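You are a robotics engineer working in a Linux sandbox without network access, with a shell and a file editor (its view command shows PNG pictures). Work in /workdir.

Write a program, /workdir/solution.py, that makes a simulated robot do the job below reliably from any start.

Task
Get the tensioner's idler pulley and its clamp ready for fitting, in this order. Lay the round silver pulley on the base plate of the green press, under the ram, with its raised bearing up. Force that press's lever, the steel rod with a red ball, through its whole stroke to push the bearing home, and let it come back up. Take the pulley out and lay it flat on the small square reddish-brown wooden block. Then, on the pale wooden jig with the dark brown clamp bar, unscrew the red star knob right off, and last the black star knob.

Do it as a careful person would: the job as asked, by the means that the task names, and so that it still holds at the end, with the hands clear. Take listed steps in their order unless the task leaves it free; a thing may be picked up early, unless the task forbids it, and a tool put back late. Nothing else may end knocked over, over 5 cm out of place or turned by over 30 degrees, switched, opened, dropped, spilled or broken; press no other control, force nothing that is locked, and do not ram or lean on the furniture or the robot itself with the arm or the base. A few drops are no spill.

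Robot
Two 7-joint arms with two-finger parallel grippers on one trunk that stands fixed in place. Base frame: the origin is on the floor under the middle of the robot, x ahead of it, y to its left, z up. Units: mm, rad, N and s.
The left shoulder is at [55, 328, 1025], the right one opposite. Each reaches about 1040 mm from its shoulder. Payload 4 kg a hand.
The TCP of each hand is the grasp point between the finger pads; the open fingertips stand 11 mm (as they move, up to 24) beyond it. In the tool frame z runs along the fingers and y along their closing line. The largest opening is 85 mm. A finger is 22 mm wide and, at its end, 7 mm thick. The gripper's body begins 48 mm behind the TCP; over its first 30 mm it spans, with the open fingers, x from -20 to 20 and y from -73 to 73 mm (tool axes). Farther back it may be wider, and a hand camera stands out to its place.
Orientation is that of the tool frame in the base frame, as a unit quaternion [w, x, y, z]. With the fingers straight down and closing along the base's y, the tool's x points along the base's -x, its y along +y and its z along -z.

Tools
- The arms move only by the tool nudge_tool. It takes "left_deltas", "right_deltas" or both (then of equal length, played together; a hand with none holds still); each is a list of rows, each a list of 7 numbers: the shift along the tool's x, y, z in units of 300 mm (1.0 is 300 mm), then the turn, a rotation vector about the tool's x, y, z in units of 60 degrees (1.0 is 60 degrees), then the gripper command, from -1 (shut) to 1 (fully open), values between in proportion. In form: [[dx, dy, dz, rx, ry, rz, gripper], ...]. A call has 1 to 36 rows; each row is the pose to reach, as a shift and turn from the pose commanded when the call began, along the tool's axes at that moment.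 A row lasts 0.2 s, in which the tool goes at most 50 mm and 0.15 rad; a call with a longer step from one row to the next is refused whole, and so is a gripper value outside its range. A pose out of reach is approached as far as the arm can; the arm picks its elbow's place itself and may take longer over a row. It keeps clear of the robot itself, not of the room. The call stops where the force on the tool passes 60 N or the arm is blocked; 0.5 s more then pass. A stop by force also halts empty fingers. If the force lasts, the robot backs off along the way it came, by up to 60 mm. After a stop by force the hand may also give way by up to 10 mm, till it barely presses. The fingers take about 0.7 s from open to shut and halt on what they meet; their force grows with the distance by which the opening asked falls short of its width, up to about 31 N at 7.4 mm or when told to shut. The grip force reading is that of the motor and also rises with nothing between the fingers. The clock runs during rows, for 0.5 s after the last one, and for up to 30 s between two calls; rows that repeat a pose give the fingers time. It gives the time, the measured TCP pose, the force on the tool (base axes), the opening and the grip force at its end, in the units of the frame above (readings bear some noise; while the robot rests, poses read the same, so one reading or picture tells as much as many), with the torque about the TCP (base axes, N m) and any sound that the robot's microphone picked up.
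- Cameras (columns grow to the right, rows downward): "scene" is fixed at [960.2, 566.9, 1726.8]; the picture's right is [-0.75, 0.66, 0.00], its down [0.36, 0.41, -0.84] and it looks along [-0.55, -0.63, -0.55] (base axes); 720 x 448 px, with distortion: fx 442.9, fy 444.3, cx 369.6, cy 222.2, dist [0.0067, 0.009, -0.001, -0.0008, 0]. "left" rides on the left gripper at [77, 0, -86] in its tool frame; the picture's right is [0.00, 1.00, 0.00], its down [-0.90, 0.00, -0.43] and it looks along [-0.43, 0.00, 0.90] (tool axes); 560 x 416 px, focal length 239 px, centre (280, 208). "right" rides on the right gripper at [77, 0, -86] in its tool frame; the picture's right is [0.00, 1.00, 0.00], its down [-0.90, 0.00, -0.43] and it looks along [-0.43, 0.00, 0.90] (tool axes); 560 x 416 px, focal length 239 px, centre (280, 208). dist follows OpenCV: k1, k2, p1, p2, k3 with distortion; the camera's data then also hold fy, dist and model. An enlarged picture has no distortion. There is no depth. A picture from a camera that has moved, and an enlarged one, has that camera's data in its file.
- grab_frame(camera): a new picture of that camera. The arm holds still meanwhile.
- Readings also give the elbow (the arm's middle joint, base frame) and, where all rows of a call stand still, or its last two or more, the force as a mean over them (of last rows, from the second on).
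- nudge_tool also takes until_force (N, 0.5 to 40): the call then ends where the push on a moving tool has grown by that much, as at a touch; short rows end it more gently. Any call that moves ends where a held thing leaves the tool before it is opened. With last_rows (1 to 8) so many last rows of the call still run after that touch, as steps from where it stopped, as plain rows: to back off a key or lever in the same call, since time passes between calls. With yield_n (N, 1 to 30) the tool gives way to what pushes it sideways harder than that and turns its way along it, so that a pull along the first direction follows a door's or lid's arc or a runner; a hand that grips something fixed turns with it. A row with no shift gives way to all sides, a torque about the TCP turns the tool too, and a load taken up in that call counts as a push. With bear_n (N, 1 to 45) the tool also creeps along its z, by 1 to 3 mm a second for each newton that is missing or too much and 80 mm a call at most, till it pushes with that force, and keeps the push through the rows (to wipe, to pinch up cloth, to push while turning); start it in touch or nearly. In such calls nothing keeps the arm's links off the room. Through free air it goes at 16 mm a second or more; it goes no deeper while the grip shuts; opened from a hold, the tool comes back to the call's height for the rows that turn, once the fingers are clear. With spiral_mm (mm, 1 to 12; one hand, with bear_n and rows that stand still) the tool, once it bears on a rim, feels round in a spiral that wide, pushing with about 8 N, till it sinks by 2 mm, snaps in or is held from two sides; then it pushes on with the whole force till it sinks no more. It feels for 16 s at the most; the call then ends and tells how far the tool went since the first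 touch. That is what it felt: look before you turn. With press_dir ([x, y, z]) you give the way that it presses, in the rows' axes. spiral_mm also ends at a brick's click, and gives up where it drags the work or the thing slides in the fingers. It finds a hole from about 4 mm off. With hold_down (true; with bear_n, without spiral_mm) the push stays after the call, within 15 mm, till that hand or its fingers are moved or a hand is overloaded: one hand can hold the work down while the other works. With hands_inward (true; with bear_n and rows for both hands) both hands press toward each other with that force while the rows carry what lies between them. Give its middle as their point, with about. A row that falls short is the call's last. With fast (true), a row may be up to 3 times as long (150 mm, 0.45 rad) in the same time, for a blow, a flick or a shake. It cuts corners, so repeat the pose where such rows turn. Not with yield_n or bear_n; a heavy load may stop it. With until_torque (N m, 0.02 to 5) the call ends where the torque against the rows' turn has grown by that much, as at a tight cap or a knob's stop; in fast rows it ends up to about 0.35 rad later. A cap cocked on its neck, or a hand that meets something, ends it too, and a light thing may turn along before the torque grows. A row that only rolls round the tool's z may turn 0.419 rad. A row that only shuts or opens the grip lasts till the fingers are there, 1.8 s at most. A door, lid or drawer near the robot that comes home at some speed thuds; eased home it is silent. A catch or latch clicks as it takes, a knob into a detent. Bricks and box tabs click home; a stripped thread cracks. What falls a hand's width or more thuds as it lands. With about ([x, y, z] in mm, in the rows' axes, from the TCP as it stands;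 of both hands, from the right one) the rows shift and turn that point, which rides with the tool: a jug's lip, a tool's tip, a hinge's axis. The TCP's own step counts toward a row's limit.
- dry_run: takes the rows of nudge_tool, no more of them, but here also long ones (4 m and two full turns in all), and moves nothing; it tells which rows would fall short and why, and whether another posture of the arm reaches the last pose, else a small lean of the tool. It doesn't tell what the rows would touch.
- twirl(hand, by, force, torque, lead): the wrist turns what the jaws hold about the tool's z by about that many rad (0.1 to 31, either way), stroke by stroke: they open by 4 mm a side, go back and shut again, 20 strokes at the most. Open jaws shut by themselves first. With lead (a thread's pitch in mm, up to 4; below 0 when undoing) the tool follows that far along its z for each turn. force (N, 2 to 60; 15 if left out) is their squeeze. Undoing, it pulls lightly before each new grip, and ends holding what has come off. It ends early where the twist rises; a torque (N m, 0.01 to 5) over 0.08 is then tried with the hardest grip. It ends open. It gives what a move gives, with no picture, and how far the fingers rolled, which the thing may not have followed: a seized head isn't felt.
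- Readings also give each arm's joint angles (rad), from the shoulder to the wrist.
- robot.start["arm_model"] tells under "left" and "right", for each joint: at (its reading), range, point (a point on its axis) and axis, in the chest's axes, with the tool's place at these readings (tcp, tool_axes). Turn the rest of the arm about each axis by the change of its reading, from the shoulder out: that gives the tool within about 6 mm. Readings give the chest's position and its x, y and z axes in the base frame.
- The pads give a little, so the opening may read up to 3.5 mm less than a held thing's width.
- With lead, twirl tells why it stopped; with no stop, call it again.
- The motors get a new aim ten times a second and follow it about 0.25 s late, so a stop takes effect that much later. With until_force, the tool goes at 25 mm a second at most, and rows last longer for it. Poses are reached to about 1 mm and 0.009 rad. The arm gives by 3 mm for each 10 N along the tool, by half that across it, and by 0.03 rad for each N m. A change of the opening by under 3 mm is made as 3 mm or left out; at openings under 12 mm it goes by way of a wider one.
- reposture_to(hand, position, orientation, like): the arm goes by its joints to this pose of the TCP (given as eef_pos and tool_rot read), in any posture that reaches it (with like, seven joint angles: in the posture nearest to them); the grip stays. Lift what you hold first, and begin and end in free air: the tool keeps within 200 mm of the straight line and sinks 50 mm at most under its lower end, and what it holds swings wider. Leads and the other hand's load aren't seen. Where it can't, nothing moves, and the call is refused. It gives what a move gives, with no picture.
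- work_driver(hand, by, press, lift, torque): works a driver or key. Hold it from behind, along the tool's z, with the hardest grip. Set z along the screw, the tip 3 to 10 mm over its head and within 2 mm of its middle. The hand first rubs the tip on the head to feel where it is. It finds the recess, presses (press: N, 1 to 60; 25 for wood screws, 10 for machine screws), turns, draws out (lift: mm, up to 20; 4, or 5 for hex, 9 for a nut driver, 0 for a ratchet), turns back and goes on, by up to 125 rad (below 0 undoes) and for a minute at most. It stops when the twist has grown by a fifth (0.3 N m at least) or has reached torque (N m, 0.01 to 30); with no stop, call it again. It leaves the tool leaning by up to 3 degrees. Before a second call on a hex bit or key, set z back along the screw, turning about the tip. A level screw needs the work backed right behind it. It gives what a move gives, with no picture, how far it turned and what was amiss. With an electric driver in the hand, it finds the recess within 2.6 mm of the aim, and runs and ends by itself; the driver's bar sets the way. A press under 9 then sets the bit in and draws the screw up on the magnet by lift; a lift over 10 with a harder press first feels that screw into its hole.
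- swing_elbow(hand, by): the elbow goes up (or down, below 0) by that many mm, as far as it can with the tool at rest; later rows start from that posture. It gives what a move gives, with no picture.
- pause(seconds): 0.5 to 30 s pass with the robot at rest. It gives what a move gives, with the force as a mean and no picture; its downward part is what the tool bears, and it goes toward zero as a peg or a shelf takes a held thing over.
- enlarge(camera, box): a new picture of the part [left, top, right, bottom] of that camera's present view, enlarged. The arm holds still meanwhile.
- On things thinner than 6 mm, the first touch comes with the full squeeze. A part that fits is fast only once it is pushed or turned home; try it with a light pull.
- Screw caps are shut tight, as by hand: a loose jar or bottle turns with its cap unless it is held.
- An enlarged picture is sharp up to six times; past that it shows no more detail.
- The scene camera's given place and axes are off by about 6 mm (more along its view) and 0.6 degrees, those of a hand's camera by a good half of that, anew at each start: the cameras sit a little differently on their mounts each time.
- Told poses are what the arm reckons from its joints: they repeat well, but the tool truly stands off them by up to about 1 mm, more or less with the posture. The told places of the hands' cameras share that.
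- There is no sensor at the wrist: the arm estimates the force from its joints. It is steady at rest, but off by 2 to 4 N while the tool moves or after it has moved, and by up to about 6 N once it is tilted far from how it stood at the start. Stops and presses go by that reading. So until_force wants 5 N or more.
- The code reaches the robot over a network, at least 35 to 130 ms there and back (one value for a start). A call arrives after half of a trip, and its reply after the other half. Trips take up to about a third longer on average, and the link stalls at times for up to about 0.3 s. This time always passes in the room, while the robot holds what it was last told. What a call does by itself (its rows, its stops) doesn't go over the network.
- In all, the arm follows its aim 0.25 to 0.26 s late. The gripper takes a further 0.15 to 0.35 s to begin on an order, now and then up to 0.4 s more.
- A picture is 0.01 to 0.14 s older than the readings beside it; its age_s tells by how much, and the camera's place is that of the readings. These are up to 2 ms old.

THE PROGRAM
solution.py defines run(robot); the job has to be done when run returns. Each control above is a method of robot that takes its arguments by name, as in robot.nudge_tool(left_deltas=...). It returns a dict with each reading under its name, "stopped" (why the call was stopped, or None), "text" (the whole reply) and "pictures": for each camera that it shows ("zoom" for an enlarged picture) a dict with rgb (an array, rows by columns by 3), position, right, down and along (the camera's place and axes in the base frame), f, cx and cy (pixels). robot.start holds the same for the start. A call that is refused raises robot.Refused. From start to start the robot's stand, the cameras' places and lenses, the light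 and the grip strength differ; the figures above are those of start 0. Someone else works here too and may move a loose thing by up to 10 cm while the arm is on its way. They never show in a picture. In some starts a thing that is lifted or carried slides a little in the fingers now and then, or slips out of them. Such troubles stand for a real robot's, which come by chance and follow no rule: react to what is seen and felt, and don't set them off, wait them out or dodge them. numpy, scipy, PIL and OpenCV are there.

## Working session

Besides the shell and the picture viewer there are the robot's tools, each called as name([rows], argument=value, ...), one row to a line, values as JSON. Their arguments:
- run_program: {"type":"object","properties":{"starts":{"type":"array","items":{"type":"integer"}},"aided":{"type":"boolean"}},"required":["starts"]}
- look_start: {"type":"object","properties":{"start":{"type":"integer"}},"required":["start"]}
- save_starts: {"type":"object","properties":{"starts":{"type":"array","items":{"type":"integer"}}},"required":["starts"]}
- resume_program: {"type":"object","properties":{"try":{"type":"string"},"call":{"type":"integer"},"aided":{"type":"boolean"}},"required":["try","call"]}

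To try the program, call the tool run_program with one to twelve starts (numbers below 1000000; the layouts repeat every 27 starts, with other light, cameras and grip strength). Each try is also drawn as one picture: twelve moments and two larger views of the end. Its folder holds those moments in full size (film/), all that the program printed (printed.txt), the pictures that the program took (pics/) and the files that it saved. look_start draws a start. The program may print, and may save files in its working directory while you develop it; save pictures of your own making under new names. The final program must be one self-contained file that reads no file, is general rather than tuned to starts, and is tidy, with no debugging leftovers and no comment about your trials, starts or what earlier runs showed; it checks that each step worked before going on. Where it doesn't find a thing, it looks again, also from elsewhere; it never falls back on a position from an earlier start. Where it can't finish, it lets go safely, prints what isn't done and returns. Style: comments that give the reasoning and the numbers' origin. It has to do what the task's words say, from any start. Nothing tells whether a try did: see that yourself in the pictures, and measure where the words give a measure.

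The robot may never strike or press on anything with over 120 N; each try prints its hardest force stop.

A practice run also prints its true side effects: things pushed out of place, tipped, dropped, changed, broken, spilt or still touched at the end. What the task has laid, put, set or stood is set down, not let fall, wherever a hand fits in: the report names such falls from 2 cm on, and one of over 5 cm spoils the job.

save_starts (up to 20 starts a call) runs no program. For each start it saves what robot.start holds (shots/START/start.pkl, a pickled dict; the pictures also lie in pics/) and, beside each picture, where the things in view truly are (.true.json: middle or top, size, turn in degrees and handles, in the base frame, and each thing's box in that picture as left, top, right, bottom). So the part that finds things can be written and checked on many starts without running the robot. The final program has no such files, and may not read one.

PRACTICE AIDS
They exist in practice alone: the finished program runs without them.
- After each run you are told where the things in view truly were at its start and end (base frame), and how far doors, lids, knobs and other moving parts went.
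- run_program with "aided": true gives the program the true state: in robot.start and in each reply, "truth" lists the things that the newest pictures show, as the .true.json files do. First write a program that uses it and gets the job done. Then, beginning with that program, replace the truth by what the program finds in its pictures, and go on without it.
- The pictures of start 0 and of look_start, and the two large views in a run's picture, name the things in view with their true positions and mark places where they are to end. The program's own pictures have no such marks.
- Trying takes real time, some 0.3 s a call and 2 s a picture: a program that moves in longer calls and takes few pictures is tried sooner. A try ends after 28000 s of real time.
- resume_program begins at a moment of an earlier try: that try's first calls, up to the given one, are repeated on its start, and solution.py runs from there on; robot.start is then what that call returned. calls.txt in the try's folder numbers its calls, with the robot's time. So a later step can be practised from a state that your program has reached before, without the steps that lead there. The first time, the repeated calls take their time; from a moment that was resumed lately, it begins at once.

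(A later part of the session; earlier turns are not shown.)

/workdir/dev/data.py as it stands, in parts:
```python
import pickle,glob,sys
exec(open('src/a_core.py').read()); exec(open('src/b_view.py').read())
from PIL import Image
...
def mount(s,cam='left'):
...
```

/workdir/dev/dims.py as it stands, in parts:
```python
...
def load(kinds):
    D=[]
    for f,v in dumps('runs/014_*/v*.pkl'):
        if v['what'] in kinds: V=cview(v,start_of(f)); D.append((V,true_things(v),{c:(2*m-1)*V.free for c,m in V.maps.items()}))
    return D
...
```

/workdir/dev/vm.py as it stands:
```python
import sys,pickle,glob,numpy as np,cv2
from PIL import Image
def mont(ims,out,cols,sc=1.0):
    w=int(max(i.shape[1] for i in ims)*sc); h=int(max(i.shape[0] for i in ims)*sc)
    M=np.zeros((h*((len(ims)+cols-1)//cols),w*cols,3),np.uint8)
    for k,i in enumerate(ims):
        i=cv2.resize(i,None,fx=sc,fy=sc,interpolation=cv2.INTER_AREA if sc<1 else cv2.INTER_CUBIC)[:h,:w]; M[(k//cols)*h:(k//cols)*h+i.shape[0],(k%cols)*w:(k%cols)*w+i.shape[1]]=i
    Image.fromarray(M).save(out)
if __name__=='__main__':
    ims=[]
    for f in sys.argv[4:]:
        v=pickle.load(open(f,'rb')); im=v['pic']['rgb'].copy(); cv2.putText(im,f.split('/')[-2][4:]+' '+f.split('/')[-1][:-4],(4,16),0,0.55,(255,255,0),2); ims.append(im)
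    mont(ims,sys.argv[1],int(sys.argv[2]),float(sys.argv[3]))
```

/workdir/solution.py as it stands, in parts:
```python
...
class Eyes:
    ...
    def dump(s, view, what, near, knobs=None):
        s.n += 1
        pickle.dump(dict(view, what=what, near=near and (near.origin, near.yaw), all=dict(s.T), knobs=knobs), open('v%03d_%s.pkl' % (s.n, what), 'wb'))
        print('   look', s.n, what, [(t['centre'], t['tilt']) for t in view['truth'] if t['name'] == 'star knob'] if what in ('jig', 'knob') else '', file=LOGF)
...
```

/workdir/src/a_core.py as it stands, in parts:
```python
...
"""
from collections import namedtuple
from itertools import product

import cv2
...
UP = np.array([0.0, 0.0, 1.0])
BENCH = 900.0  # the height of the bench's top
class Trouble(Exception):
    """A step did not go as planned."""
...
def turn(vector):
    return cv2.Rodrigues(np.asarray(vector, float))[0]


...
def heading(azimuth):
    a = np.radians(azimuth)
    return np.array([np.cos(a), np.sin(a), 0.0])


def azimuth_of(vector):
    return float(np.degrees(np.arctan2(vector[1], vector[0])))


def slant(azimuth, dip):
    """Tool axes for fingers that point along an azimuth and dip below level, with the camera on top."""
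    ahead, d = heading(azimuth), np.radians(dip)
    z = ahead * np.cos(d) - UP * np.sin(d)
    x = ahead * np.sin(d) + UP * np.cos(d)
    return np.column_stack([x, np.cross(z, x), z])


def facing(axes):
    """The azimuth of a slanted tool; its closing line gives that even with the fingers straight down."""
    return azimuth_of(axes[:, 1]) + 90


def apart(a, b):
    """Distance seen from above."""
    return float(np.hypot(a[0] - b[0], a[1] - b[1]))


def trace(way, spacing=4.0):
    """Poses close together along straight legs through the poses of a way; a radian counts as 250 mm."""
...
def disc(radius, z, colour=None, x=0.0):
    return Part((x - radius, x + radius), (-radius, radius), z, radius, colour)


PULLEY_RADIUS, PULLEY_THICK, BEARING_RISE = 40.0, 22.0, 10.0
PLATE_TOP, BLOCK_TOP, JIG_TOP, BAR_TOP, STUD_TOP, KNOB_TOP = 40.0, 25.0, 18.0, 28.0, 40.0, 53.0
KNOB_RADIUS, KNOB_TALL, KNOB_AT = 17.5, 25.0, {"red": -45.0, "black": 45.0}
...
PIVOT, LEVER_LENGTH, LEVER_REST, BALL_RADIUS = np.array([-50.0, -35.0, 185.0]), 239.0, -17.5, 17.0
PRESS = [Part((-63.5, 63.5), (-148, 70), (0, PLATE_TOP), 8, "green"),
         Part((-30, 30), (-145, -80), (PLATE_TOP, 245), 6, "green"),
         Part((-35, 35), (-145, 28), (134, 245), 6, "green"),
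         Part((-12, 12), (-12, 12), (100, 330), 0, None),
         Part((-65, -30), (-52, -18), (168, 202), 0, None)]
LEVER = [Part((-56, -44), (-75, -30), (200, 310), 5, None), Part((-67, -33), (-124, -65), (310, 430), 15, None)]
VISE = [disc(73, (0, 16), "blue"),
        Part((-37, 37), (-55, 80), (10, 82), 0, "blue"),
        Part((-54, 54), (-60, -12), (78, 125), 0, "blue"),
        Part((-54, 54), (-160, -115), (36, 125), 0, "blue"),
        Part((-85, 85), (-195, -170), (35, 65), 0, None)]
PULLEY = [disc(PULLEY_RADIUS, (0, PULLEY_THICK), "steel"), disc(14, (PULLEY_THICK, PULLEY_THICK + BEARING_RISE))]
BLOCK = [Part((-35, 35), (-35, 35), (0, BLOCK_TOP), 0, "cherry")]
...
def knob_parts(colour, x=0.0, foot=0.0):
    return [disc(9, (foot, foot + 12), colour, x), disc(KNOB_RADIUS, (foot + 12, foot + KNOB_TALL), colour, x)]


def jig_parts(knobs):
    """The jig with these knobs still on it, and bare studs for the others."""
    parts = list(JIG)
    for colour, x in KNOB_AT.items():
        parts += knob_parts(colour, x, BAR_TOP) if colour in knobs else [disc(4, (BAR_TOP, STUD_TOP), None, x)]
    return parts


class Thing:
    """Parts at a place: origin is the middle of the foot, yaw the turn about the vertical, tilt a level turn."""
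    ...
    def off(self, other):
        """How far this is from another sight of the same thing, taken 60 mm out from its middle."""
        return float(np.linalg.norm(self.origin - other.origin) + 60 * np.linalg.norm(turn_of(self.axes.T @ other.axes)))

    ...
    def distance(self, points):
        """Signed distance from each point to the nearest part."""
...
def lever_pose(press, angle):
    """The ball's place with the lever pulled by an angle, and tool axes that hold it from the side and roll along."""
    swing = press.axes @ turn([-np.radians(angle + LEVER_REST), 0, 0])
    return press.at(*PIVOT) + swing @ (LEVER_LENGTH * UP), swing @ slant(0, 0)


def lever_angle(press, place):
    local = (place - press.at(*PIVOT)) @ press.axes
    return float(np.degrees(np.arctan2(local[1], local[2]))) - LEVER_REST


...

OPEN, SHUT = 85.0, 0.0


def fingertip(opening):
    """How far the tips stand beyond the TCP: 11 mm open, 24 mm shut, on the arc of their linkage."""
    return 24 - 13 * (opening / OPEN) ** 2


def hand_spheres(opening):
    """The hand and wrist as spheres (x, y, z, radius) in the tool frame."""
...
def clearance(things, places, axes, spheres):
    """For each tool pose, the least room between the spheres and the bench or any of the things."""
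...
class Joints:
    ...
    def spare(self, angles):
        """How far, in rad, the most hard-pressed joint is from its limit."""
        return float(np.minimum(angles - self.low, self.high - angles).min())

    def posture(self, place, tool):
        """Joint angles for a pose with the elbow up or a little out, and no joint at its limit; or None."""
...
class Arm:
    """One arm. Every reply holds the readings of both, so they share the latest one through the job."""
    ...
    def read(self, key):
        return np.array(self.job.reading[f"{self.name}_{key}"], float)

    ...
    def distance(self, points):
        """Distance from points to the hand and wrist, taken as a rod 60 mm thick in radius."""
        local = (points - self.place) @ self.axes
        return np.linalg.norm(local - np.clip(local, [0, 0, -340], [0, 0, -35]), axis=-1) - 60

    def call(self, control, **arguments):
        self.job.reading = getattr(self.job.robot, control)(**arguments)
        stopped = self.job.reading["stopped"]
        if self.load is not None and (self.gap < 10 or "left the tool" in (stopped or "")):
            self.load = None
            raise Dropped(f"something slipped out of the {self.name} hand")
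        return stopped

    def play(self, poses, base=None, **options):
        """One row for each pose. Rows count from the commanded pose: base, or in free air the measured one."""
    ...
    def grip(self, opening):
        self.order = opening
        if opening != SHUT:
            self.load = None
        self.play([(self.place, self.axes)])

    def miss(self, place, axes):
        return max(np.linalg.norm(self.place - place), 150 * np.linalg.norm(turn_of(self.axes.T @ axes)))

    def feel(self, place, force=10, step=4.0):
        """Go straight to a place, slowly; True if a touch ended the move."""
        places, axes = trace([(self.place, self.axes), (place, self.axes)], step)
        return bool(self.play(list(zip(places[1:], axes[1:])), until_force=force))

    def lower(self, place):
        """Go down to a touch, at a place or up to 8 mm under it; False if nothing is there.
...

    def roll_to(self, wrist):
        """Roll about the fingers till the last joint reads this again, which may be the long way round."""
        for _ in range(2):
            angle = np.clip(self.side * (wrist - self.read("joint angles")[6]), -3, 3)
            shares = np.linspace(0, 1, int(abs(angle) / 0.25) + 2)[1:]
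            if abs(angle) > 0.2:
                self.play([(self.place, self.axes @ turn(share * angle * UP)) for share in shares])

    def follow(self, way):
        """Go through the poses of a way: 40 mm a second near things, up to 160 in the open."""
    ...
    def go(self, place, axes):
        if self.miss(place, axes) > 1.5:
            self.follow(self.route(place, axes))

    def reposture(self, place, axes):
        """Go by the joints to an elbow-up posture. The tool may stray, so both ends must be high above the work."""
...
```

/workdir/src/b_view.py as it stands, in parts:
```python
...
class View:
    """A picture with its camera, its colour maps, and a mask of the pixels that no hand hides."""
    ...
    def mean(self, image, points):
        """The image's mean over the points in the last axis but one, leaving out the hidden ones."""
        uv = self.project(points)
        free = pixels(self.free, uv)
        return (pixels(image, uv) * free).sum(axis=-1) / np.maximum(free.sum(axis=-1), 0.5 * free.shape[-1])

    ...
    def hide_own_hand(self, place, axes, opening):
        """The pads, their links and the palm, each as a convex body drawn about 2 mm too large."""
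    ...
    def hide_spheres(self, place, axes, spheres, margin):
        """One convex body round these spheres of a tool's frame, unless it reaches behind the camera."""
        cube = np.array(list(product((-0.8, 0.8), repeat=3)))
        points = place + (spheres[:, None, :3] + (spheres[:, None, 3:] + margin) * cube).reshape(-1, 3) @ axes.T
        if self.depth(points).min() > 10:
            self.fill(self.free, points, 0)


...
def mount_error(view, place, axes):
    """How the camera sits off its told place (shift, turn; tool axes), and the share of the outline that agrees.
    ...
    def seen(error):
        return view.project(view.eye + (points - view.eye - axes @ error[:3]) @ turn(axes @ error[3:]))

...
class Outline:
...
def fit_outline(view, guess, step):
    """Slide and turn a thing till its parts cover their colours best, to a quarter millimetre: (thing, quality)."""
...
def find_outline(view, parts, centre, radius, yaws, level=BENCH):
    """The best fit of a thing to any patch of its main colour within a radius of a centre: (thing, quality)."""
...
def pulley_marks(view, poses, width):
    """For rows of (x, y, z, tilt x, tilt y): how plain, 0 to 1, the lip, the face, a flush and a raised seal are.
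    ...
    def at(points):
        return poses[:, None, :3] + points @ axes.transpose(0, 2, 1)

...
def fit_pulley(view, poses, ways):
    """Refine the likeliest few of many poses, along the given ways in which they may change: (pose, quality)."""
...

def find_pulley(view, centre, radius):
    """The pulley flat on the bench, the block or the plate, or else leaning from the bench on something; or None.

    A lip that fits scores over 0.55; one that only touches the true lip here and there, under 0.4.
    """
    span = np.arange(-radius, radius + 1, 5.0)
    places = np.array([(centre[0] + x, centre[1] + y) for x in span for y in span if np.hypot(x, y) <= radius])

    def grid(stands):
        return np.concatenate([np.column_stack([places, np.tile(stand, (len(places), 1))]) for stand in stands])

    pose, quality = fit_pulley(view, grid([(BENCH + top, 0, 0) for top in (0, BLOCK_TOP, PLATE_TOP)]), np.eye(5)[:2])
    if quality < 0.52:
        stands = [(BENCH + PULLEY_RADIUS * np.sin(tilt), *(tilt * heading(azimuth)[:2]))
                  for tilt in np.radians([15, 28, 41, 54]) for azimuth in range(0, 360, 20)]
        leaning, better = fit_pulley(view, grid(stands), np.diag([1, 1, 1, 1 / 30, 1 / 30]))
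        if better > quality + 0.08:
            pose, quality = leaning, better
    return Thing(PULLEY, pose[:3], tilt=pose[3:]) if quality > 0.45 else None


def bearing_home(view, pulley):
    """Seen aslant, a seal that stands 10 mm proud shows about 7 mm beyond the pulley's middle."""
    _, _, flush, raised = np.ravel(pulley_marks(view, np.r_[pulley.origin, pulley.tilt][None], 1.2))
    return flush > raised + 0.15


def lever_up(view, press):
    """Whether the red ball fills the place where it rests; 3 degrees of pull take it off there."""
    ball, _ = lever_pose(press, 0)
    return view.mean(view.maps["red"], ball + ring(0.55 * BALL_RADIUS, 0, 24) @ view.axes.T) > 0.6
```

```bash
cd /workdir && python - <<'EOF'
s=open('src/b_view.py').read()
old=s[s.index('def find_pulley('):s.index('def bearing_home(')]
new='''def find_pulley(view, centre, radius, supports):
    """The pulley flat on the bench, the block or the plate, or else leaning from the bench on something; or None.

    A lip that fits scores about 0.7, and 0.5 on sunlit wood; one that only touches the true lip here and there, 0.4.
    """
    span = np.arange(-radius, radius + 1, 5.0)
    places = np.array([(centre[0] + x, centre[1] + y) for x in span for y in span if np.hypot(x, y) <= radius])

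    def grid(stands):
        return np.concatenate([np.column_stack([places, np.tile(stand, (len(places), 1))]) for stand in stands])

    def room(poses):
        return np.min([support.distance(poses[:, :3]) for support in supports], axis=0)

    # From afar a higher pulley looks like a farther one, so it counts only where something would bear it.
    poses = grid([(BENCH + top, 0, 0) for top in (0, BLOCK_TOP, PLATE_TOP)])
    pose, quality = fit_pulley(view, poses[(poses[:, 2] == BENCH) | (np.abs(room(poses)) < 12)], np.eye(5)[:2])
    if quality < 0.6:
        poses = grid([(BENCH + PULLEY_RADIUS * np.sin(tilt), *(tilt * heading(azimuth)[:2]))
                      for tilt in np.radians([15, 28, 41, 54]) for azimuth in range(0, 360, 20)])
        leaning, better = fit_pulley(view, poses[room(poses) < PULLEY_RADIUS], np.diag([1, 1, 1, 1 / 30, 1 / 30]))
        if better > max(quality + 0.12, 0.6):
            pose, quality = leaning, better
    return Thing(PULLEY, pose[:3], tilt=pose[3:]) if quality > 0.5 else None


'''
open('src/b_view.py','w').write(s.replace(old,new))
EOF
cat > src/c_job.py <<'EOF'


# ---------------------------------------------------------------- the job

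def pulley_grasp(pulley, azimuth, dip):
    """The pose that takes a pulley by its rim, the pads' lowest corners 2 mm over its underside."""
    d = np.radians(dip)
    height = 2 + fingertip(2 * PULLEY_RADIUS) * np.sin(d) + 11 * np.cos(d)
    return pulley.at(0, 0, height), pulley.axes @ slant(azimuth, dip)


def rim_exit(place, axes):
    """From a grasp, back till the fingers are past the rim's widest part, then up to where all of it is seen."""
    ahead = heading(facing(axes))
    up = np.cross(axes[:, 1], ahead)
    return [(place - 25 * ahead + 6 * up, axes), (place - 70 * ahead + 40 * up, axes)]


def carried(thing, place, axes):
    """A round thing as spheres in the frame of the tool that holds it."""
    spheres = []
    for part, azimuth in product(thing.parts, range(0, 360, 30)):
        radius = min(part.corner, (part.z[1] - part.z[0]) / 2)
        centre = thing.at(*(heading(azimuth) * (part.corner - radius) + UP * np.mean(part.z)))
        spheres.append([*((centre - place) @ axes), radius])
    return np.array(spheres)


def around(value, reach, step):
    """The value, then values ever farther to both sides of it."""
    return [value + k * step for k in sorted(range(-reach // step, reach // step + 1), key=abs)]


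class Job:
    def __init__(self, robot):
        self.robot, self.reading = robot, robot.start
        self.left, self.right = Arm(self, "left", 1), Arm(self, "right", -1)
        self.things = {}
        self.knobs_on = list(KNOB_AT)
        for arm in (self.left, self.right):
            self.view(arm, robot.start["pictures"][arm.name])

    def other(self, arm):
        return self.right if arm is self.left else self.left

    def obstacles(self, arm, without=None):
        return [thing for name, thing in self.things.items() if name != without] + [self.other(arm)]

    @property
    def press(self):
        return self.things["press"]

    @property
    def inward(self):
        """The azimuth that leads in under the ram from the press's open side."""
        return self.press.yaw - 90

    def park(self, arm):
        """High on the arm's own side, out of the other's way and in a fresh posture, with the camera on the press."""
        pose = np.array([480.0, 430.0 * arm.side, BENCH + 260]), slant(-60 * arm.side, 35)
        if arm.place[2] < BENCH + 220 or arm.side * arm.place[1] < 330:
            with suppress(OutOfReach):
                arm.go(*pose)
        if arm.place[2] < BENCH + 180:
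            raise Trouble(f"the {arm.name} hand cannot rise from the work")
        arm.reposture(*pose)

    def let_go(self):
        """Set down what a hand holds, open a little, draw back along the fingers and park."""
        for arm in (self.left, self.right):
            with suppress(Trouble, self.robot.Refused):
                if arm.load is not None:
                    arm.put_down()
            with suppress(Trouble, self.robot.Refused):
                if arm.gap > 10:
                    arm.grip(min(arm.gap + 20, OPEN))
                arm.feel(arm.place - 60 * arm.axes[:, 2], 15)
        for arm in (self.left, self.right):
            with suppress(Trouble, self.robot.Refused):
                self.park(arm)
                arm.grip(OPEN)

    # ---- looking

    def view(self, arm, picture):
        """A hand camera's picture, corrected for its mount, with both hands and the load masked."""
        view, place, axes = View(picture), arm.place, arm.axes
        if arm.mount_quality < 0.85 and arm.gap > OPEN - 0.5:
            error, quality = mount_error(view, place, axes)
            if quality > max(arm.mount_quality, 0.55):
                arm.mount, arm.mount_quality = error, quality
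        view.eye, view.axes = view.eye + axes @ arm.mount[:3], turn(axes @ arm.mount[3:]) @ view.axes
        view.hide_own_hand(place, axes, arm.gap)
        if arm.load is not None:
            view.hide_spheres(place, axes, arm.load, 6)
        other = self.other(arm)
        spheres = other.spheres()
        for low, high in ((-30, 30), (-100, -15), (-200, -80)):
            view.hide_spheres(other.place, other.axes, spheres[(spheres[:, 2] > low) & (spheres[:, 2] < high)], 2)
        return view

    def look(self, arm):
        return self.view(arm, self.robot.grab_frame(camera=arm.name)["pictures"][arm.name])

    def find(self, view, name, wide=False):
        """A thing in a view, or None. It is sought within 150 mm of where it was seen last, or else more widely."""
        last = self.things.get(name)
        if last is not None and not wide:
            centre, radius = last.origin, 150
        elif name == "press":
            centre, radius = (650, 0), 500  # all that both hands reach
        else:
            centre, radius = self.press.at(-150, 70, 0), 350  # the work lies between the press and the robot
        if name == "pulley":
            supports = [self.things[support] for support in ("press", "block", "jig", "vise") if support in self.things]
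            thing = find_pulley(view, centre, radius, supports)
        else:
            # The press and the vise are bolted down about square to the robot; the block repeats every 90 degrees.
            parts, yaws = {"press": (PRESS, range(-60, 61, 30)), "vise": (VISE, range(-60, 61, 30)),
                           "block": (BLOCK, range(0, 90, 30)),
                           "jig": (jig_parts(self.knobs_on), range(0, 360, 20))}[name]
            thing, quality = find_outline(view, parts, centre, radius, yaws)
            if quality < (0.55 if name in ("press", "block") else 0.4):
                return None
        if thing is not None:
            self.things[name] = thing
        return thing

    def seek(self, arm, name):
        """Find a thing from where the hand is, else from a little farther back, else from high on several sides."""
        thing = self.find(self.look(arm), name)
        if thing is not None:
            return thing
        target = self.things[name].origin if name in self.things else np.array([560.0, 0.0, BENCH])
        vantages = [(arm.place - 50 * heading(facing(arm.axes)) + 60 * UP, arm.axes)]
        vantages += [(target - 220 * heading(-arm.side * azimuth) + 240 * UP, slant(-arm.side * azimuth, 45))
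                     for azimuth in (90, 60, 115, 35)]
        for k, pose in enumerate(vantages):
            if clearance(self.obstacles(arm), *pose, arm.spheres())[0] > 15 and arm.joints.posture(*pose) is not None:
                with suppress(OutOfReach):
                    arm.go(*pose)
                thing = self.find(self.look(arm), name, wide=k > 0)
                if thing is not None:
                    return thing
        raise Trouble(f"the {name} is not to be seen")

    def survey(self):
        """Find the press, then everything round it, then the press from close by, since all else hangs on it."""
        arm = self.left
        self.park(arm)
        scene = View(self.robot.grab_frame(camera="scene")["pictures"]["scene"])
        if not (self.find(self.look(arm), "press") or self.find(scene, "press")):
            self.seek(arm, "press")
        self.things["lever"] = Thing(LEVER, self.press.origin, self.press.yaw)
        arm.go(self.press.at(-210, 340, 200), slant(self.inward, 35))
        view = self.look(arm)
        self.find(view, "press")
        for name in ("vise", "block", "jig", "pulley"):
            if not (self.find(view, name) or self.find(scene, name)) and name != "vise":
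                self.seek(arm, name)
        for offset in (-25, 25, -70):
            arm.go(self.press.at(offset, 130, 100), slant(self.inward + 10, 20))
            press, quality = fit_outline(self.look(arm), self.press, 2.0)
            if quality > 0.7:
                self.things.update(press=press, lever=Thing(LEVER, press.origin, press.yaw))
                return
        raise Trouble("the press's outline is not plain from close by")

    # ---- the pulley

    def rim_pose(self, pulley, dip):
        """A pose for the left hand round a pulley, with room to come and go and the joints at ease; or None."""
        arm, spheres, best = self.left, hand_spheres(OPEN), None
        things = self.obstacles(arm, without="pulley")
        for azimuth in around(self.inward + 10, 90, 10):
            place, axes = pulley_grasp(pulley, azimuth, dip)
            places, turns = trace([(place, axes), *rim_exit(place, axes)], 10.0)
            # The fingertips skim what the pulley lies on, so their room to the sides is taken 10 mm higher.
            room = min(clearance(things, places, turns, spheres[spheres[:, 2] < -15]).min(),
                       clearance(things, places + 10 * UP, turns, spheres).min(),
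                       clearance(things, places, turns, spheres).min() + 6)
            postures = [arm.joints.posture(p, axes) for p in places[[0, -1]]] if room > 4 else [None]
            if all(angles is not None for angles in postures):
                score = min(room, 8) + 20 * min(0.5, *map(arm.joints.spare, postures))
                if best is None or score > best[0] + 1:
                    best = score, place, axes
                if score > 16:
                    break
        return best and best[1:]

    def plan_hop(self, goals):
        """A grasp, and the first goal and release that it allows. Failing the goals, an open spot on the bench.

        The hand fits under the press's head only if it dips 20 degrees, while a hemmed-in pulley needs more.
        """
        pulley, things = self.things["pulley"], self.obstacles(self.left, without="pulley")
        spots = [self.press.at(x, y, 0) for x, y in ((-140, 0), (0, 150), (-30, 230))]
        spots = [spot for spot in spots if min(thing.distance(spot + 10 * UP) for thing in things) > PULLEY_RADIUS + 20]
        grasps = {}
        for goal, dip in product([*goals, *spots], (20, 30, 40, 55, 70, 85)):
            if dip not in grasps:
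                grasps[dip] = self.rim_pose(pulley, dip)
            release = grasps[dip] and self.rim_pose(Thing(PULLEY, goal), dip)
            if release:
                return grasps[dip], goal, release
        raise Trouble("the hand has no room round the pulley")

    def take_pulley(self, goals):
        """Grip the pulley where a look from close by has just shown it; the goal and release that this grip allows."""
        arm = self.left
        for _ in range(6):
            expected = self.things["pulley"]
            (place, axes), goal, release = self.plan_hop(goals)
            hover = rim_exit(place, axes)[1]
            arm.go(*hover)
            pulley = self.seek(arm, "pulley")
            if pulley.off(expected) > 8 or arm.miss(*hover) > 60:
                continue
            place = place + pulley.origin - expected.origin
            arm.follow([hover, rim_exit(place, axes)[0]])
            if not arm.feel(place):
                arm.grip(SHUT)
                if 68 < arm.gap < 83:  # the rim, less what the pads give
                    arm.load = carried(self.things.pop("pulley"), arm.place, arm.axes)
                    return goal, release
                arm.grip(OPEN)
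            arm.follow(rim_exit(arm.place, axes))
            self.seek(arm, "pulley")
        raise Trouble("the pulley could not be gripped")

    def hop(self, goals):
        """Move the pulley once, and look where it lies afterwards."""
        arm = self.left
        goal, (place, axes) = self.take_pulley(goals)
        try:
            arm.follow([(arm.place + 10 * UP, arm.axes)])
            arm.go(place + 10 * UP, axes)
            if not arm.lower(place):
                arm.put_down()
            arm.grip(OPEN)
        except Dropped:
            arm.grip(OPEN)
            arm.feel(arm.place + 15 * UP)
        finally:
            self.things["pulley"] = Thing(PULLEY, arm.place - (place - goal))
        arm.follow(rim_exit(arm.place, arm.axes))
        self.seek(arm, "pulley")

    def lies_at(self, goal, tolerance):
        return self.things["pulley"].off(Thing(PULLEY, goal)) < tolerance

    def press_bearing(self):
        """The ram is 24 mm wide and the bearing 28, so 4 mm off centre the ram still covers the bearing's middle."""
        arm, anvil = self.left, self.press.at(0, 0, PLATE_TOP)
        for _ in range(6):
            if not self.lies_at(anvil, 4):
                self.hop([anvil, self.press.at(0, 44, PLATE_TOP)])
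        if not self.lies_at(anvil, 4):
            raise Trouble("the pulley does not come to lie under the ram")
        self.park(arm)
        self.work_lever()
        arm.go(*rim_exit(*pulley_grasp(self.things["pulley"], self.inward + 10, 20))[1])
        view = self.look(arm)
        pulley = self.find(view, "pulley") or self.seek(arm, "pulley")
        if not bearing_home(view, pulley):
            raise Trouble("the bearing still stands proud")

    def lay_on_block(self):
        arm = self.left
        for _ in range(6):
            # Once the pulley lies on the block, it hides it.
            block = self.things["block"]
            if apart(self.things["pulley"].origin, block.origin) > 45:
                arm.go(block.origin - 90 * heading(self.inward) + 90 * UP, slant(self.inward, 30))
                block = self.seek(arm, "block")
            self.hop([block.at(0, 0, BLOCK_TOP)])
            if self.lies_at(block.at(0, 0, BLOCK_TOP), 8):
                self.park(arm)
                return
        raise Trouble("the pulley does not come to lie on the block")

    # ---- the lever

    def swing(self, start, end, step):
        angles = np.linspace(start, end, int(np.ceil(abs(end - start) / step)) + 1)[1:]
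        poses = [lever_pose(self.press, angle) for angle in (*angles, end)]
        return self.right.play(poses, lever_pose(self.press, start))

    def pull_lever(self):
        """Pull the held lever to its stop and lead it back; the angle that it reached.

        The ram meets the bearing at about 77 degrees and the stop is at 109. The arm gives under the load, so the
        stop shows as a hand that no longer follows. It then lags 5 to 7 degrees, which is a push of about 40 N.
        """
        arm, sent = self.right, 75.0
        stopped = self.swing(0, sent, 3)
        reached = lever_angle(self.press, arm.place)
        while not stopped and sent < 122:
            step = 7 if sent < 105 else 2
            stopped = self.swing(sent, sent + step, 1.5)
            sent += step
            before, reached = reached, lever_angle(self.press, arm.place)
            if reached - before < 0.3 * step and sent - reached > 5:
                break
        self.swing(reached if stopped else sent, 1, 3)
        return reached

    def work_lever(self):
        arm, (ball, axes) = self.right, lever_pose(self.press, 0)
        aside = ball + [-200, -150, -50], slant(self.press.yaw + 10, 10)
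        before = ball - 80 * axes[:, 2], axes
        arm.reposture(*aside)
        arm.go(*before)
        if not lever_up(self.look(arm), self.press):
            raise Trouble("the lever's ball is not where it rests")
        arm.follow([(ball, axes)])
        arm.grip(SHUT)
        if abs(arm.gap - 2 * BALL_RADIUS) > 5:
            raise Trouble("the lever's ball is not in the hand")
        # The left hand keeps watch from afar, where a place is good to about 15 mm.
        laid = self.things["pulley"]
        if self.seek(self.left, "pulley").off(laid) > 25:
            raise Trouble("the pulley is no longer under the ram")
        self.things["pulley"] = laid
        reached = self.pull_lever()
        arm.grip(OPEN)
        arm.follow([before])
        returned = lever_up(self.look(arm), self.press)
        arm.follow([aside])
        self.park(arm)
        if reached < 104 or not returned:
            raise Trouble(f"the lever went {reached:.0f} degrees and is {'up' if returned else 'not up'} again")

    # ---- the knobs

    def hold_pose(self, arm, jig, end):
        """Shut fingertips on a corner of the jig's base at one end, clear of the hand that turns at the other."""
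        spheres, best = hand_spheres(SHUT), None
        turner = Thing([disc(65, (60, 110)), disc(100, (110, 450))], jig.at(-45 * end, 0, 0))
        things = [*self.obstacles(arm), turner]
        for corner, azimuth, dip in product((-1, 1), around(jig.yaw + 90 + 90 * end, 70, 10), (35, 45)):
            axes = slant(azimuth, dip)
            place = jig.at(70 * end, 27 * corner, JIG_TOP) - axes @ [-11, 0, fingertip(SHUT)]
            room = min(clearance(things, [place + UP * h for h in (25, 50)], [axes] * 2, spheres).min(),
                       clearance(things, place, axes, spheres[spheres[:, 2] < -20])[0], 20)
            angles = arm.joints.posture(place, axes) if room > 8 and (best is None or room + 28 > best[0]) else None
            if angles is not None:
                score = room + 40 * min(arm.joints.spare(angles), 0.7)
                if best is None or score > best[0]:
                    best = score, place, axes
        if best is None:
            raise Trouble("there is no room to hold the jig")
        return best[1:]

    def hold_jig(self, arm, end):
        """The jig lies loose and would turn with a tight knob, so one hand presses it down with 20 N."""
        for _ in range(4):
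            expected = self.things["jig"]
            place, axes = self.hold_pose(arm, expected, end)
            arm.order = SHUT
            arm.go(place + 50 * UP, axes)
            jig = self.seek(arm, "jig")
            if jig.off(expected) > 12:
                continue
            place = place + jig.at(70 * end, 0, 0) - expected.at(70 * end, 0, 0)
            arm.go(place + 50 * UP, axes)
            arm.follow([(place + 12 * UP, axes)])
            if arm.lower(place) and abs(arm.place[2] - place[2]) < 6:
                arm.play([(arm.place, arm.axes)] * 6, bear_n=20, hold_down=True, press_dir=(-UP @ axes).tolist())
                return
            arm.follow([(place + 50 * UP, axes)])
        raise Trouble("the jig could not be held")

    def twirl_off(self, arm, knob, axes):
        """Undo a knob till it lifts off. The thread is M8, 1.25 mm a turn, and lets go after about six turns.

        Gripping the knob's flats walks the hand aside and the wrist round, so both are set back every 5 rad.
        """
        wrist = arm.read("joint angles")[6]
        for _ in range(16):
            stopped = arm.call("twirl", hand=arm.name, by=-5.0, force=40, lead=-1.25)
            if "come off" in (stopped or ""):
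                arm.order = SHUT
                arm.load = carried(Thing(knob_parts(None), arm.place - KNOB_TALL * UP), arm.place, arm.axes)
                if not arm.feel(arm.place + 14 * UP, 12):
                    arm.roll_to(wrist)
                    return
            arm.grip(KNOB_OPENING)
            arm.roll_to(wrist)
            arm.play([(knob + 2 * UP, slant(facing(arm.axes), 90))] * 2)
        raise Trouble("the knob does not come off")

    def stand_knob(self, arm, colour):
        """Stand the held knob on the bench beside the jig, where the hand has most room, and see that it is there."""
        jig, axes, hand = self.things["jig"], slant(facing(arm.axes), 90), hand_spheres(KNOB_OPENING)
        spots = [jig.at(KNOB_AT[colour] * along, 80 * side, 0) for along in (1, 0, -1) for side in (-1, 1)]
        spots.sort(key=lambda spot: apart(spot, self.press.origin) > apart(jig.origin, self.press.origin))
        spot = max(spots, key=lambda spot: min(clearance(self.obstacles(arm), spot + 45 * UP, axes, hand)[0], 12))
        arm.go(spot + (KNOB_TALL + 15) * UP, axes)
        if not arm.lower(spot + KNOB_TALL * UP):
            raise Trouble("there is nothing to stand the knob on")
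        arm.grip(KNOB_OPENING)
        self.things[colour] = Thing(knob_parts(colour), spot)
        arm.follow([(spot + 95 * UP, axes)])
        knob, quality = fit_outline(self.look(arm), self.things[colour], 4.0)
        if quality < 0.3:
            raise Trouble(f"the {colour} knob is not where it was stood")

    def unscrew(self, colour):
        """The hand on the knob's side turns it from above; the other holds the jig's far end."""
        if colour not in self.knobs_on:
            return
        jig = self.things["jig"]
        knob = jig.at(KNOB_AT[colour], 0, KNOB_TOP)
        turner = self.left if knob[1] > jig.origin[1] else self.right
        holder, outward = self.other(turner), azimuth_of(knob - turner.joints.points[1])
        turner.reposture(np.array([450.0, knob[1] + 260 * turner.side, BENCH + 240]), slant(outward - 50 * turner.side, 75))
        self.hold_jig(holder, -np.sign(KNOB_AT[colour]))
        axes = slant(outward - 50 * turner.side, 90)
        turner.grip(OPEN)
        knob = self.things["jig"].at(KNOB_AT[colour], 0, KNOB_TOP)
        for _ in range(3):
            turner.go(knob + 45 * UP, axes)
            expected, knob = knob, self.seek(turner, "jig").at(KNOB_AT[colour], 0, KNOB_TOP)
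            if apart(knob, expected) < 10:
                break
        turner.order = KNOB_OPENING
        turner.go(knob + 45 * UP, axes)
        turner.follow([(knob + 26 * UP, axes)])
        if turner.feel(knob + UP):
            raise Trouble("the fingers met the knob")
        self.twirl_off(turner, knob, axes)
        self.knobs_on.remove(colour)
        jig = self.things["jig"]
        self.things["jig"] = Thing(jig_parts(self.knobs_on), jig.origin, jig.yaw)
        holder.follow([(holder.place + 40 * UP, holder.axes)])
        self.stand_knob(turner, colour)
        for arm in (holder, turner):
            self.park(arm)


def run(robot):
    job = Job(robot)
    steps = [("finding the things", job.survey),
             ("pressing the bearing home", job.press_bearing),
             ("laying the pulley on the block", job.lay_on_block),
             ("unscrewing the red knob", lambda: job.unscrew("red")),
             ("unscrewing the black knob", lambda: job.unscrew("black"))]
    for k, (name, step) in enumerate(steps):
        for _ in range(3):
            try:
                step()
                break
            except (Trouble, robot.Refused) as trouble:
                print(f"{name}: {trouble}")
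                job.let_go()
        else:
            print("Not done:", ", ".join(name for name, _ in steps[k:]))
            return
    print("Done.")
EOF
python - <<'EOF'
s=open('/workdir/src/a_core.py').read()
s=s.replace("from collections import namedtuple\n","from collections import namedtuple\nfrom contextlib import suppress\n")
s=s.replace("OPEN, SHUT = 85.0, 0.0\n","OPEN, SHUT = 85.0, 0.0\nKNOB_OPENING = 56.0  # 10 mm a side round a knob, and clear of the other knob\n")
s=s.replace('''    def roll_to(self''','''    def put_down(self):
        """Lower the load till it rests on whatever is under it, the bench at the last."""
        points = self.place + self.load[:, :3] @ self.axes.T
        self.lower(self.place - (np.min(points[:, 2] - self.load[:, 3]) - BENCH) * UP)

    def roll_to(self''')
open('/workdir/src/a_core.py','w').write(s)
EOF
cat > dev/t_plan.py <<'EOF'
exec(open('dev/data.py').read()); exec(open('src/c_job.py').read())
import time
class Rb:
    class Refused(Exception): pass
def mkjob(A,s=0):
    r=Rb(); r.start=pickle.load(open(f'shots/{s}/start.pkl','rb')); j=Job(r); A=np.array([*A,900.])
    j.things=dict(press=Thing(PRESS,A),lever=Thing(LEVER,A),vise=Thing(VISE,A+[-340,-68,0]),block=Thing(BLOCK,A+[-140,120,0]),jig=Thing(jig_parts(KNOB_AT),A+[-310,220,0],90),pulley=Thing(PULLEY,A+[-160,-15,0]))
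    j.reading=dict(j.reading); return j
def desc(p): return 'az %d dip %d'%(round(facing(p[1])),round(np.degrees(np.arcsin(-p[1][2,2]))))
if __name__=='__main__':
  for A in((730,-60),(680,-160),(730,-10),(780,-60)):
    j=mkjob(A); anvil=j.press.at(0,0,40); front=j.press.at(0,44,40); t0=time.time()
    g,goal,r=j.plan_hop([anvil,front]); print(A,desc(g),goal-j.press.origin,desc(r),'%.1fs'%(time.time()-t0))
    j.things['pulley']=Thing(PULLEY,front); g,goal,r=j.plan_hop([anvil,front]); print('   front',desc(g),goal-j.press.origin,desc(r))
    j.things['pulley']=Thing(PULLEY,anvil); g,goal,r=j.plan_hop([j.things['block'].at(0,0,25)]); print('   out',desc(g),goal-j.press.origin,desc(r), clearance(j.obstacles(j.left,'pulley'),g[0]+10*UP,g[1],hand_spheres(80)))
    for arm,end in((j.left,1),(j.right,-1)):
        p=j.hold_pose(arm,j.things['jig'],end); print('   hold',p[0]-j.things['jig'].origin,desc(p),arm.joints.posture(*p))
    for arm,c in((j.right,'red'),(j.left,'black')):
        k=j.things['jig'].at(KNOB_AT[c],0,53); o=azimuth_of(k-arm.joints.points[1])
        print('   turn',c,[(d,None if q is None else round(q[6],1)) for d in(-50,0,50) for q in[arm.joints.posture(k,slant(o+d,90))]], arm.joints.posture(np.array([450.0,k[1]+260*arm.side,1140]),slant(o-50,75)))
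    b,ax=lever_pose(j.press,0); print('   lever',j.right.joints.posture(b+[-200,-150,-50],slant(10,10)))
  for arm in(j.left,j.right): print(arm.joints.posture(np.array([480.0,430.0*arm.side,1160]),slant(-60*arm.side,35)),arm.joints.low,arm.joints.high)
EOF
python dev/t_plan.py
```

```text
(730, -60) az -60 dip 30 [ 0. 44. 40.] az -80 dip 30 0.4s
   front az -80 dip 20 [ 0.  0. 40.] az -80 dip 20
   out az -80 dip 20 [-140.  120.   25.] az -80 dip 20 [5.65]
   hold [27.   79.19 42.75] az 270 dip 45 [-0.32  0.49  0.    1.92 -0.81  1.18  2.39]
   hold [-20.32 -81.56  40.78] az 120 dip 35 [ 0.38  0.73  0.    1.62 -1.03  1.24  2.3 ]
   turn red [(-50, np.float64(-0.9)), (0, np.float64(-0.0)), (50, np.float64(0.9))] [ 0.53  0.11  0.    1.47  0.13  1.33 -0.54]
   turn black [(-50, np.float64(0.9)), (0, np.float64(-0.0)), (50, np.float64(-0.9))] [-0.53  0.25  0.    1.3  -0.26  1.63  1.72]
   lever [-0.33 -0.43  0.    2.29 -1.74  0.5   1.86]
(680, -160) az -60 dip 30 [ 0. 44. 40.] az -80 dip 30 0.4s
   front az -80 dip 20 [ 0.  0. 40.] az -80 dip 20
   out az -80 dip 20 [-140.  120.   25.] az -80 dip 20 [5.65]
   hold [-22.4   77.96  42.75] az 240 dip 45 [ 0.    0.47  0.    1.96 -0.7   1.26  2.5 ]
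   hold [-22.4  -77.96  42.75] az 120 dip 45 [ 0.3   0.5   0.    1.9  -0.86  1.14  2.33]
   turn red [(-50, np.float64(-0.9)), (0, np.float64(-0.0)), (50, np.float64(0.9))] [ 0.27  0.02  0.    1.57  0.08  1.3  -0.33]
   turn black [(-50, np.float64(0.9)), (0, np.float64(-0.0)), (50, np.float64(-0.9))] [-0.29  0.21  0.    1.36 -0.26  1.63  1.77]
   lever [-1.12 -0.34  0.    2.25 -1.49  1.25  1.88]
(730, -10) az -60 dip 30 [ 0. 44. 40.] az -80 dip 30 0.4s
   front az -80 dip 20 [ 0.  0. 40.] az -80 dip 20
   out az -80 dip 20 [-140.  120.   25.] az -80 dip 20 [5.65]
   hold [27.   79.19 42.75] az 270 dip 45 [-0.43  0.52  0.    1.86 -0.74  1.26  2.43]
   hold [-20.32 -81.56  40.78] az 120 dip 35 [ 0.47  0.76  0.    1.54 -1.06  1.21  2.23]
   turn red [(-50, np.float64(-0.9)), (0, np.float64(-0.0)), (50, np.float64(0.9))] [ 0.64  0.17  0.    1.4   0.14  1.35 -0.59]
   turn black [(-50, np.float64(0.9)), (0, np.float64(-0.0)), (50, np.float64(-0.9))] [-0.63  0.29  0.    1.25 -0.26  1.64  1.69]
   lever [ 0.07 -0.45  0.    2.3  -2.38  0.15  2.41]
(780, -60) az -60 dip 30 [ 0. 44. 40.] az -80 dip 30 0.4s
   front az -80 dip 20 [ 0.  0. 40.] az -80 dip 20
   out az -80 dip 20 [-140.  120.   25.] az -80 dip 20 [5.65]
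   hold [27.   79.19 42.75] az 270 dip 45 [-0.29  0.57  0.    1.76 -0.81  1.22  2.31]
   hold [-20.32 -81.56  40.78] az 120 dip 35 [ 0.35  0.81  0.    1.44 -0.98  1.32  2.23]
   turn red [(-50, np.float64(-0.9)), (0, np.float64(-0.0)), (50, np.float64(0.9))] [ 0.54  0.12  0.    1.47  0.15  1.34 -0.62]
   turn black [(-50, np.float64(0.9)), (0, np.float64(-0.0)), (50, np.float64(-0.9))] [-0.53  0.24  0.    1.31 -0.26  1.62  1.68]
   lever [-0.24 -0.29  0.    2.22 -1.95  0.44  2.06]
[-0.83  0.32  0.    1.53 -0.9   1.65  1.98] [-3.05 -2.2  -3.05  0.03 -3.05 -2.04 -3.05] [3.05 2.2  3.05 2.53 3.05 2.04 3.05]
[-0.83  0.32  0.    1.53 -0.9   1.65  1.98] [-3.05 -2.2  -3.05  0.03 -3.05 -2.04 -3.05] [3.05 2.2  3.05 2.53 3.05 2.04 3.05]
```

```bash
cd /workdir && python - <<'EOF'
s=open('src/c_job.py').read()
s=s.replace('''        aside = ball + [-200, -150, -50], slant(self.press.yaw + 10, 10)
''','').replace("        arm.reposture(*aside)\n","        self.park(arm)\n").replace("        arm.follow([aside])\n","")
s=s.replace('''        holder, outward = self.other(turner), azimuth_of(knob - turner.joints.points[1])
        turner.reposture(np.array([450.0, knob[1] + 260 * turner.side, BENCH + 240]), slant(outward - 50 * turner.side, 75))
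''','''        # The wrist is at mid-range when the hand faces away from the shoulder; a stroke spans about 100 degrees.
        holder, azimuth = self.other(turner), azimuth_of(knob - turner.joints.points[1]) - 50
        turner.reposture(np.array([450.0, knob[1] + 260 * turner.side, BENCH + 240]), slant(azimuth, 75))
''').replace("axes = slant(outward - 50 * turner.side, 90)","axes = slant(azimuth, 90)")
open('src/c_job.py','w').write(s)
EOF
cat > dev/wrap.py <<'EOF'


# ======== dev wrapper
import pickle, time, traceback
np.set_printoptions(precision=1, suppress=True, linewidth=200)
LOGF = open('log.txt', 'w')
def L(*a): print(*a, file=LOGF, flush=True)
class W: T = {}; n = 0; job = None; knobs = []; last = None
def note(truth):
    for t in truth or []:
        if t['name'] == 'star knob': continue
        old = W.T.get(t['name'])
        if old and t['name'] in ('idler pulley', 'cherry foot block', 'clamping jig', 'pulley bearing') and (np.abs(np.subtract(old['centre'], t['centre'])).max() > 1.5 or abs(old['tilt'] - t['tilt']) > 1) and t['name'] != 'pulley bearing':
            L('   TRUE', t['name'], t['centre'], t['yaw'], t['tilt'])
        W.T[t['name']] = t
    W.knobs = [(t['centre'], t['tilt']) for t in truth or [] if t['name'] == 'star knob']
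_call = Arm.call
def call(arm, control, **a):
    try: return _call(arm, control, **a)
    except arm.job.robot.Refused as e: L('REFUSED', control, e); raise
    finally:
        r = arm.job.reading
        txt = [l[:110] for l in r['text'].split('\n') if not l.startswith(('right_', 'left_', 'chest', 'time', 'stops so', 'left joints', 'right joints', 'truth', 'strokes'))]
        fr = [f.name for f in traceback.extract_stack()[:-1] if f.name not in ('call', 'play', 'run', '<module>', '<lambda>')][-3:]
        L('%.0f' % r['time_s'], arm.name[0], '>'.join(fr), len(a.get(arm.name + '_deltas', [])), arm.place.round().astype(int), 'F', arm.read('wrist_force').round().astype(int), 'g%.0f' % arm.gap, 'q', arm.read('joint angles'), txt or '')
Arm.call = call
def look(job, arm):
    r = job.robot.grab_frame(camera=arm.name); note(r.get('truth')); W.n += 1
    v = job.view(arm, r['pictures'][arm.name]); o = job.other(arm)
    pickle.dump(dict(pic=r['pictures'][arm.name], cam=arm.name, truth=r.get('truth'), place=arm.place, axes=arm.axes, gap=arm.gap, held=arm.load is not None, all=dict(W.T), knobs=list(job.knobs_on), mount=arm.mount, free=v.free.astype(np.uint8), things={k: (t.origin, t.yaw, t.tilt) for k, t in job.things.items()}), open('v%03d.pkl' % W.n, 'wb'))
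    L('   look', W.n, arm.name, 'mount q %.2f' % arm.mount_quality, W.knobs if abs(arm.axes[2, 2]) > 0.99 else '')
    return v
Job.look = look
def true_of(name):
    k = {'pulley': 'idler pulley', 'block': 'cherry foot block', 'jig': 'clamping jig'}.get(name)
    if k in W.T: t = W.T[k]; return np.array([*t['centre'][:2], t['foot_top_z'][0]]), t['yaw']
    if name in ('press', 'vise') and 'arbor press anvil' in W.T: return np.array(W.T['arbor press anvil']['top']) + ([0, 0, -40] if name == 'press' else [-340, -68, -40]), 0
    return np.full(3, np.nan), 0
_find = Job.find
def find(job, view, name, wide=False):
    t = _find(job, view, name, wide); p, y = true_of(name)
    L('   find', name, 'LOST' if t is None else 'err %s yaw %.0f tilt %s' % (t.origin - p, 0 if name == 'pulley' else (t.yaw - y + 45) % 90 - 45, np.degrees(t.tilt)), np.ravel(pulley_marks(view, np.r_[t.origin, t.tilt][None], 1.2)).round(2).tolist() if t and name == 'pulley' and 0 else '')
    return t
Job.find = find
_fit = fit_outline
def fit_outline(view, guess, step):
    t, q = _fit(view, guess, step)
    if step != 8.0: L('   fit', t.origin, '%.1f q %.2f' % (t.yaw, q))
    return t, q
_fo = find_outline
def find_outline(*a, **k):
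    t, q = _fo(*a, **k); L('   outline q %.2f' % q); return t, q
_hop = Job.plan_hop
def plan_hop(job, goals):
    g, goal, r = _hop(job, goals); L('   plan az %.0f dip %.0f ->' % (facing(g[1]), np.degrees(np.arcsin(-g[1][2, 2]))), goal - job.press.origin, 'az %.0f' % facing(r[1])); return g, goal, r
Job.plan_hop = plan_hop
_run = run
def run(robot):
    note(robot.start.get('truth'))
    try: _run(robot)
    except Exception: print(traceback.format_exc()[-900:])
EOF
cat > mk.sh <<'EOF'
#!/bin/sh
cd /workdir; cat src/a_core.py src/b_view.py src/c_job.py "$@" > solution.py; python -c "import ast;ast.parse(open('solution.py').read())"; wc -l solution.py
EOF
chmod +x mk.sh; ./mk.sh dev/wrap.py; python -m pyflakes solution.py 2>&1 | head
```

```text
1282 solution.py
python3.13: No module named pyflakes
```

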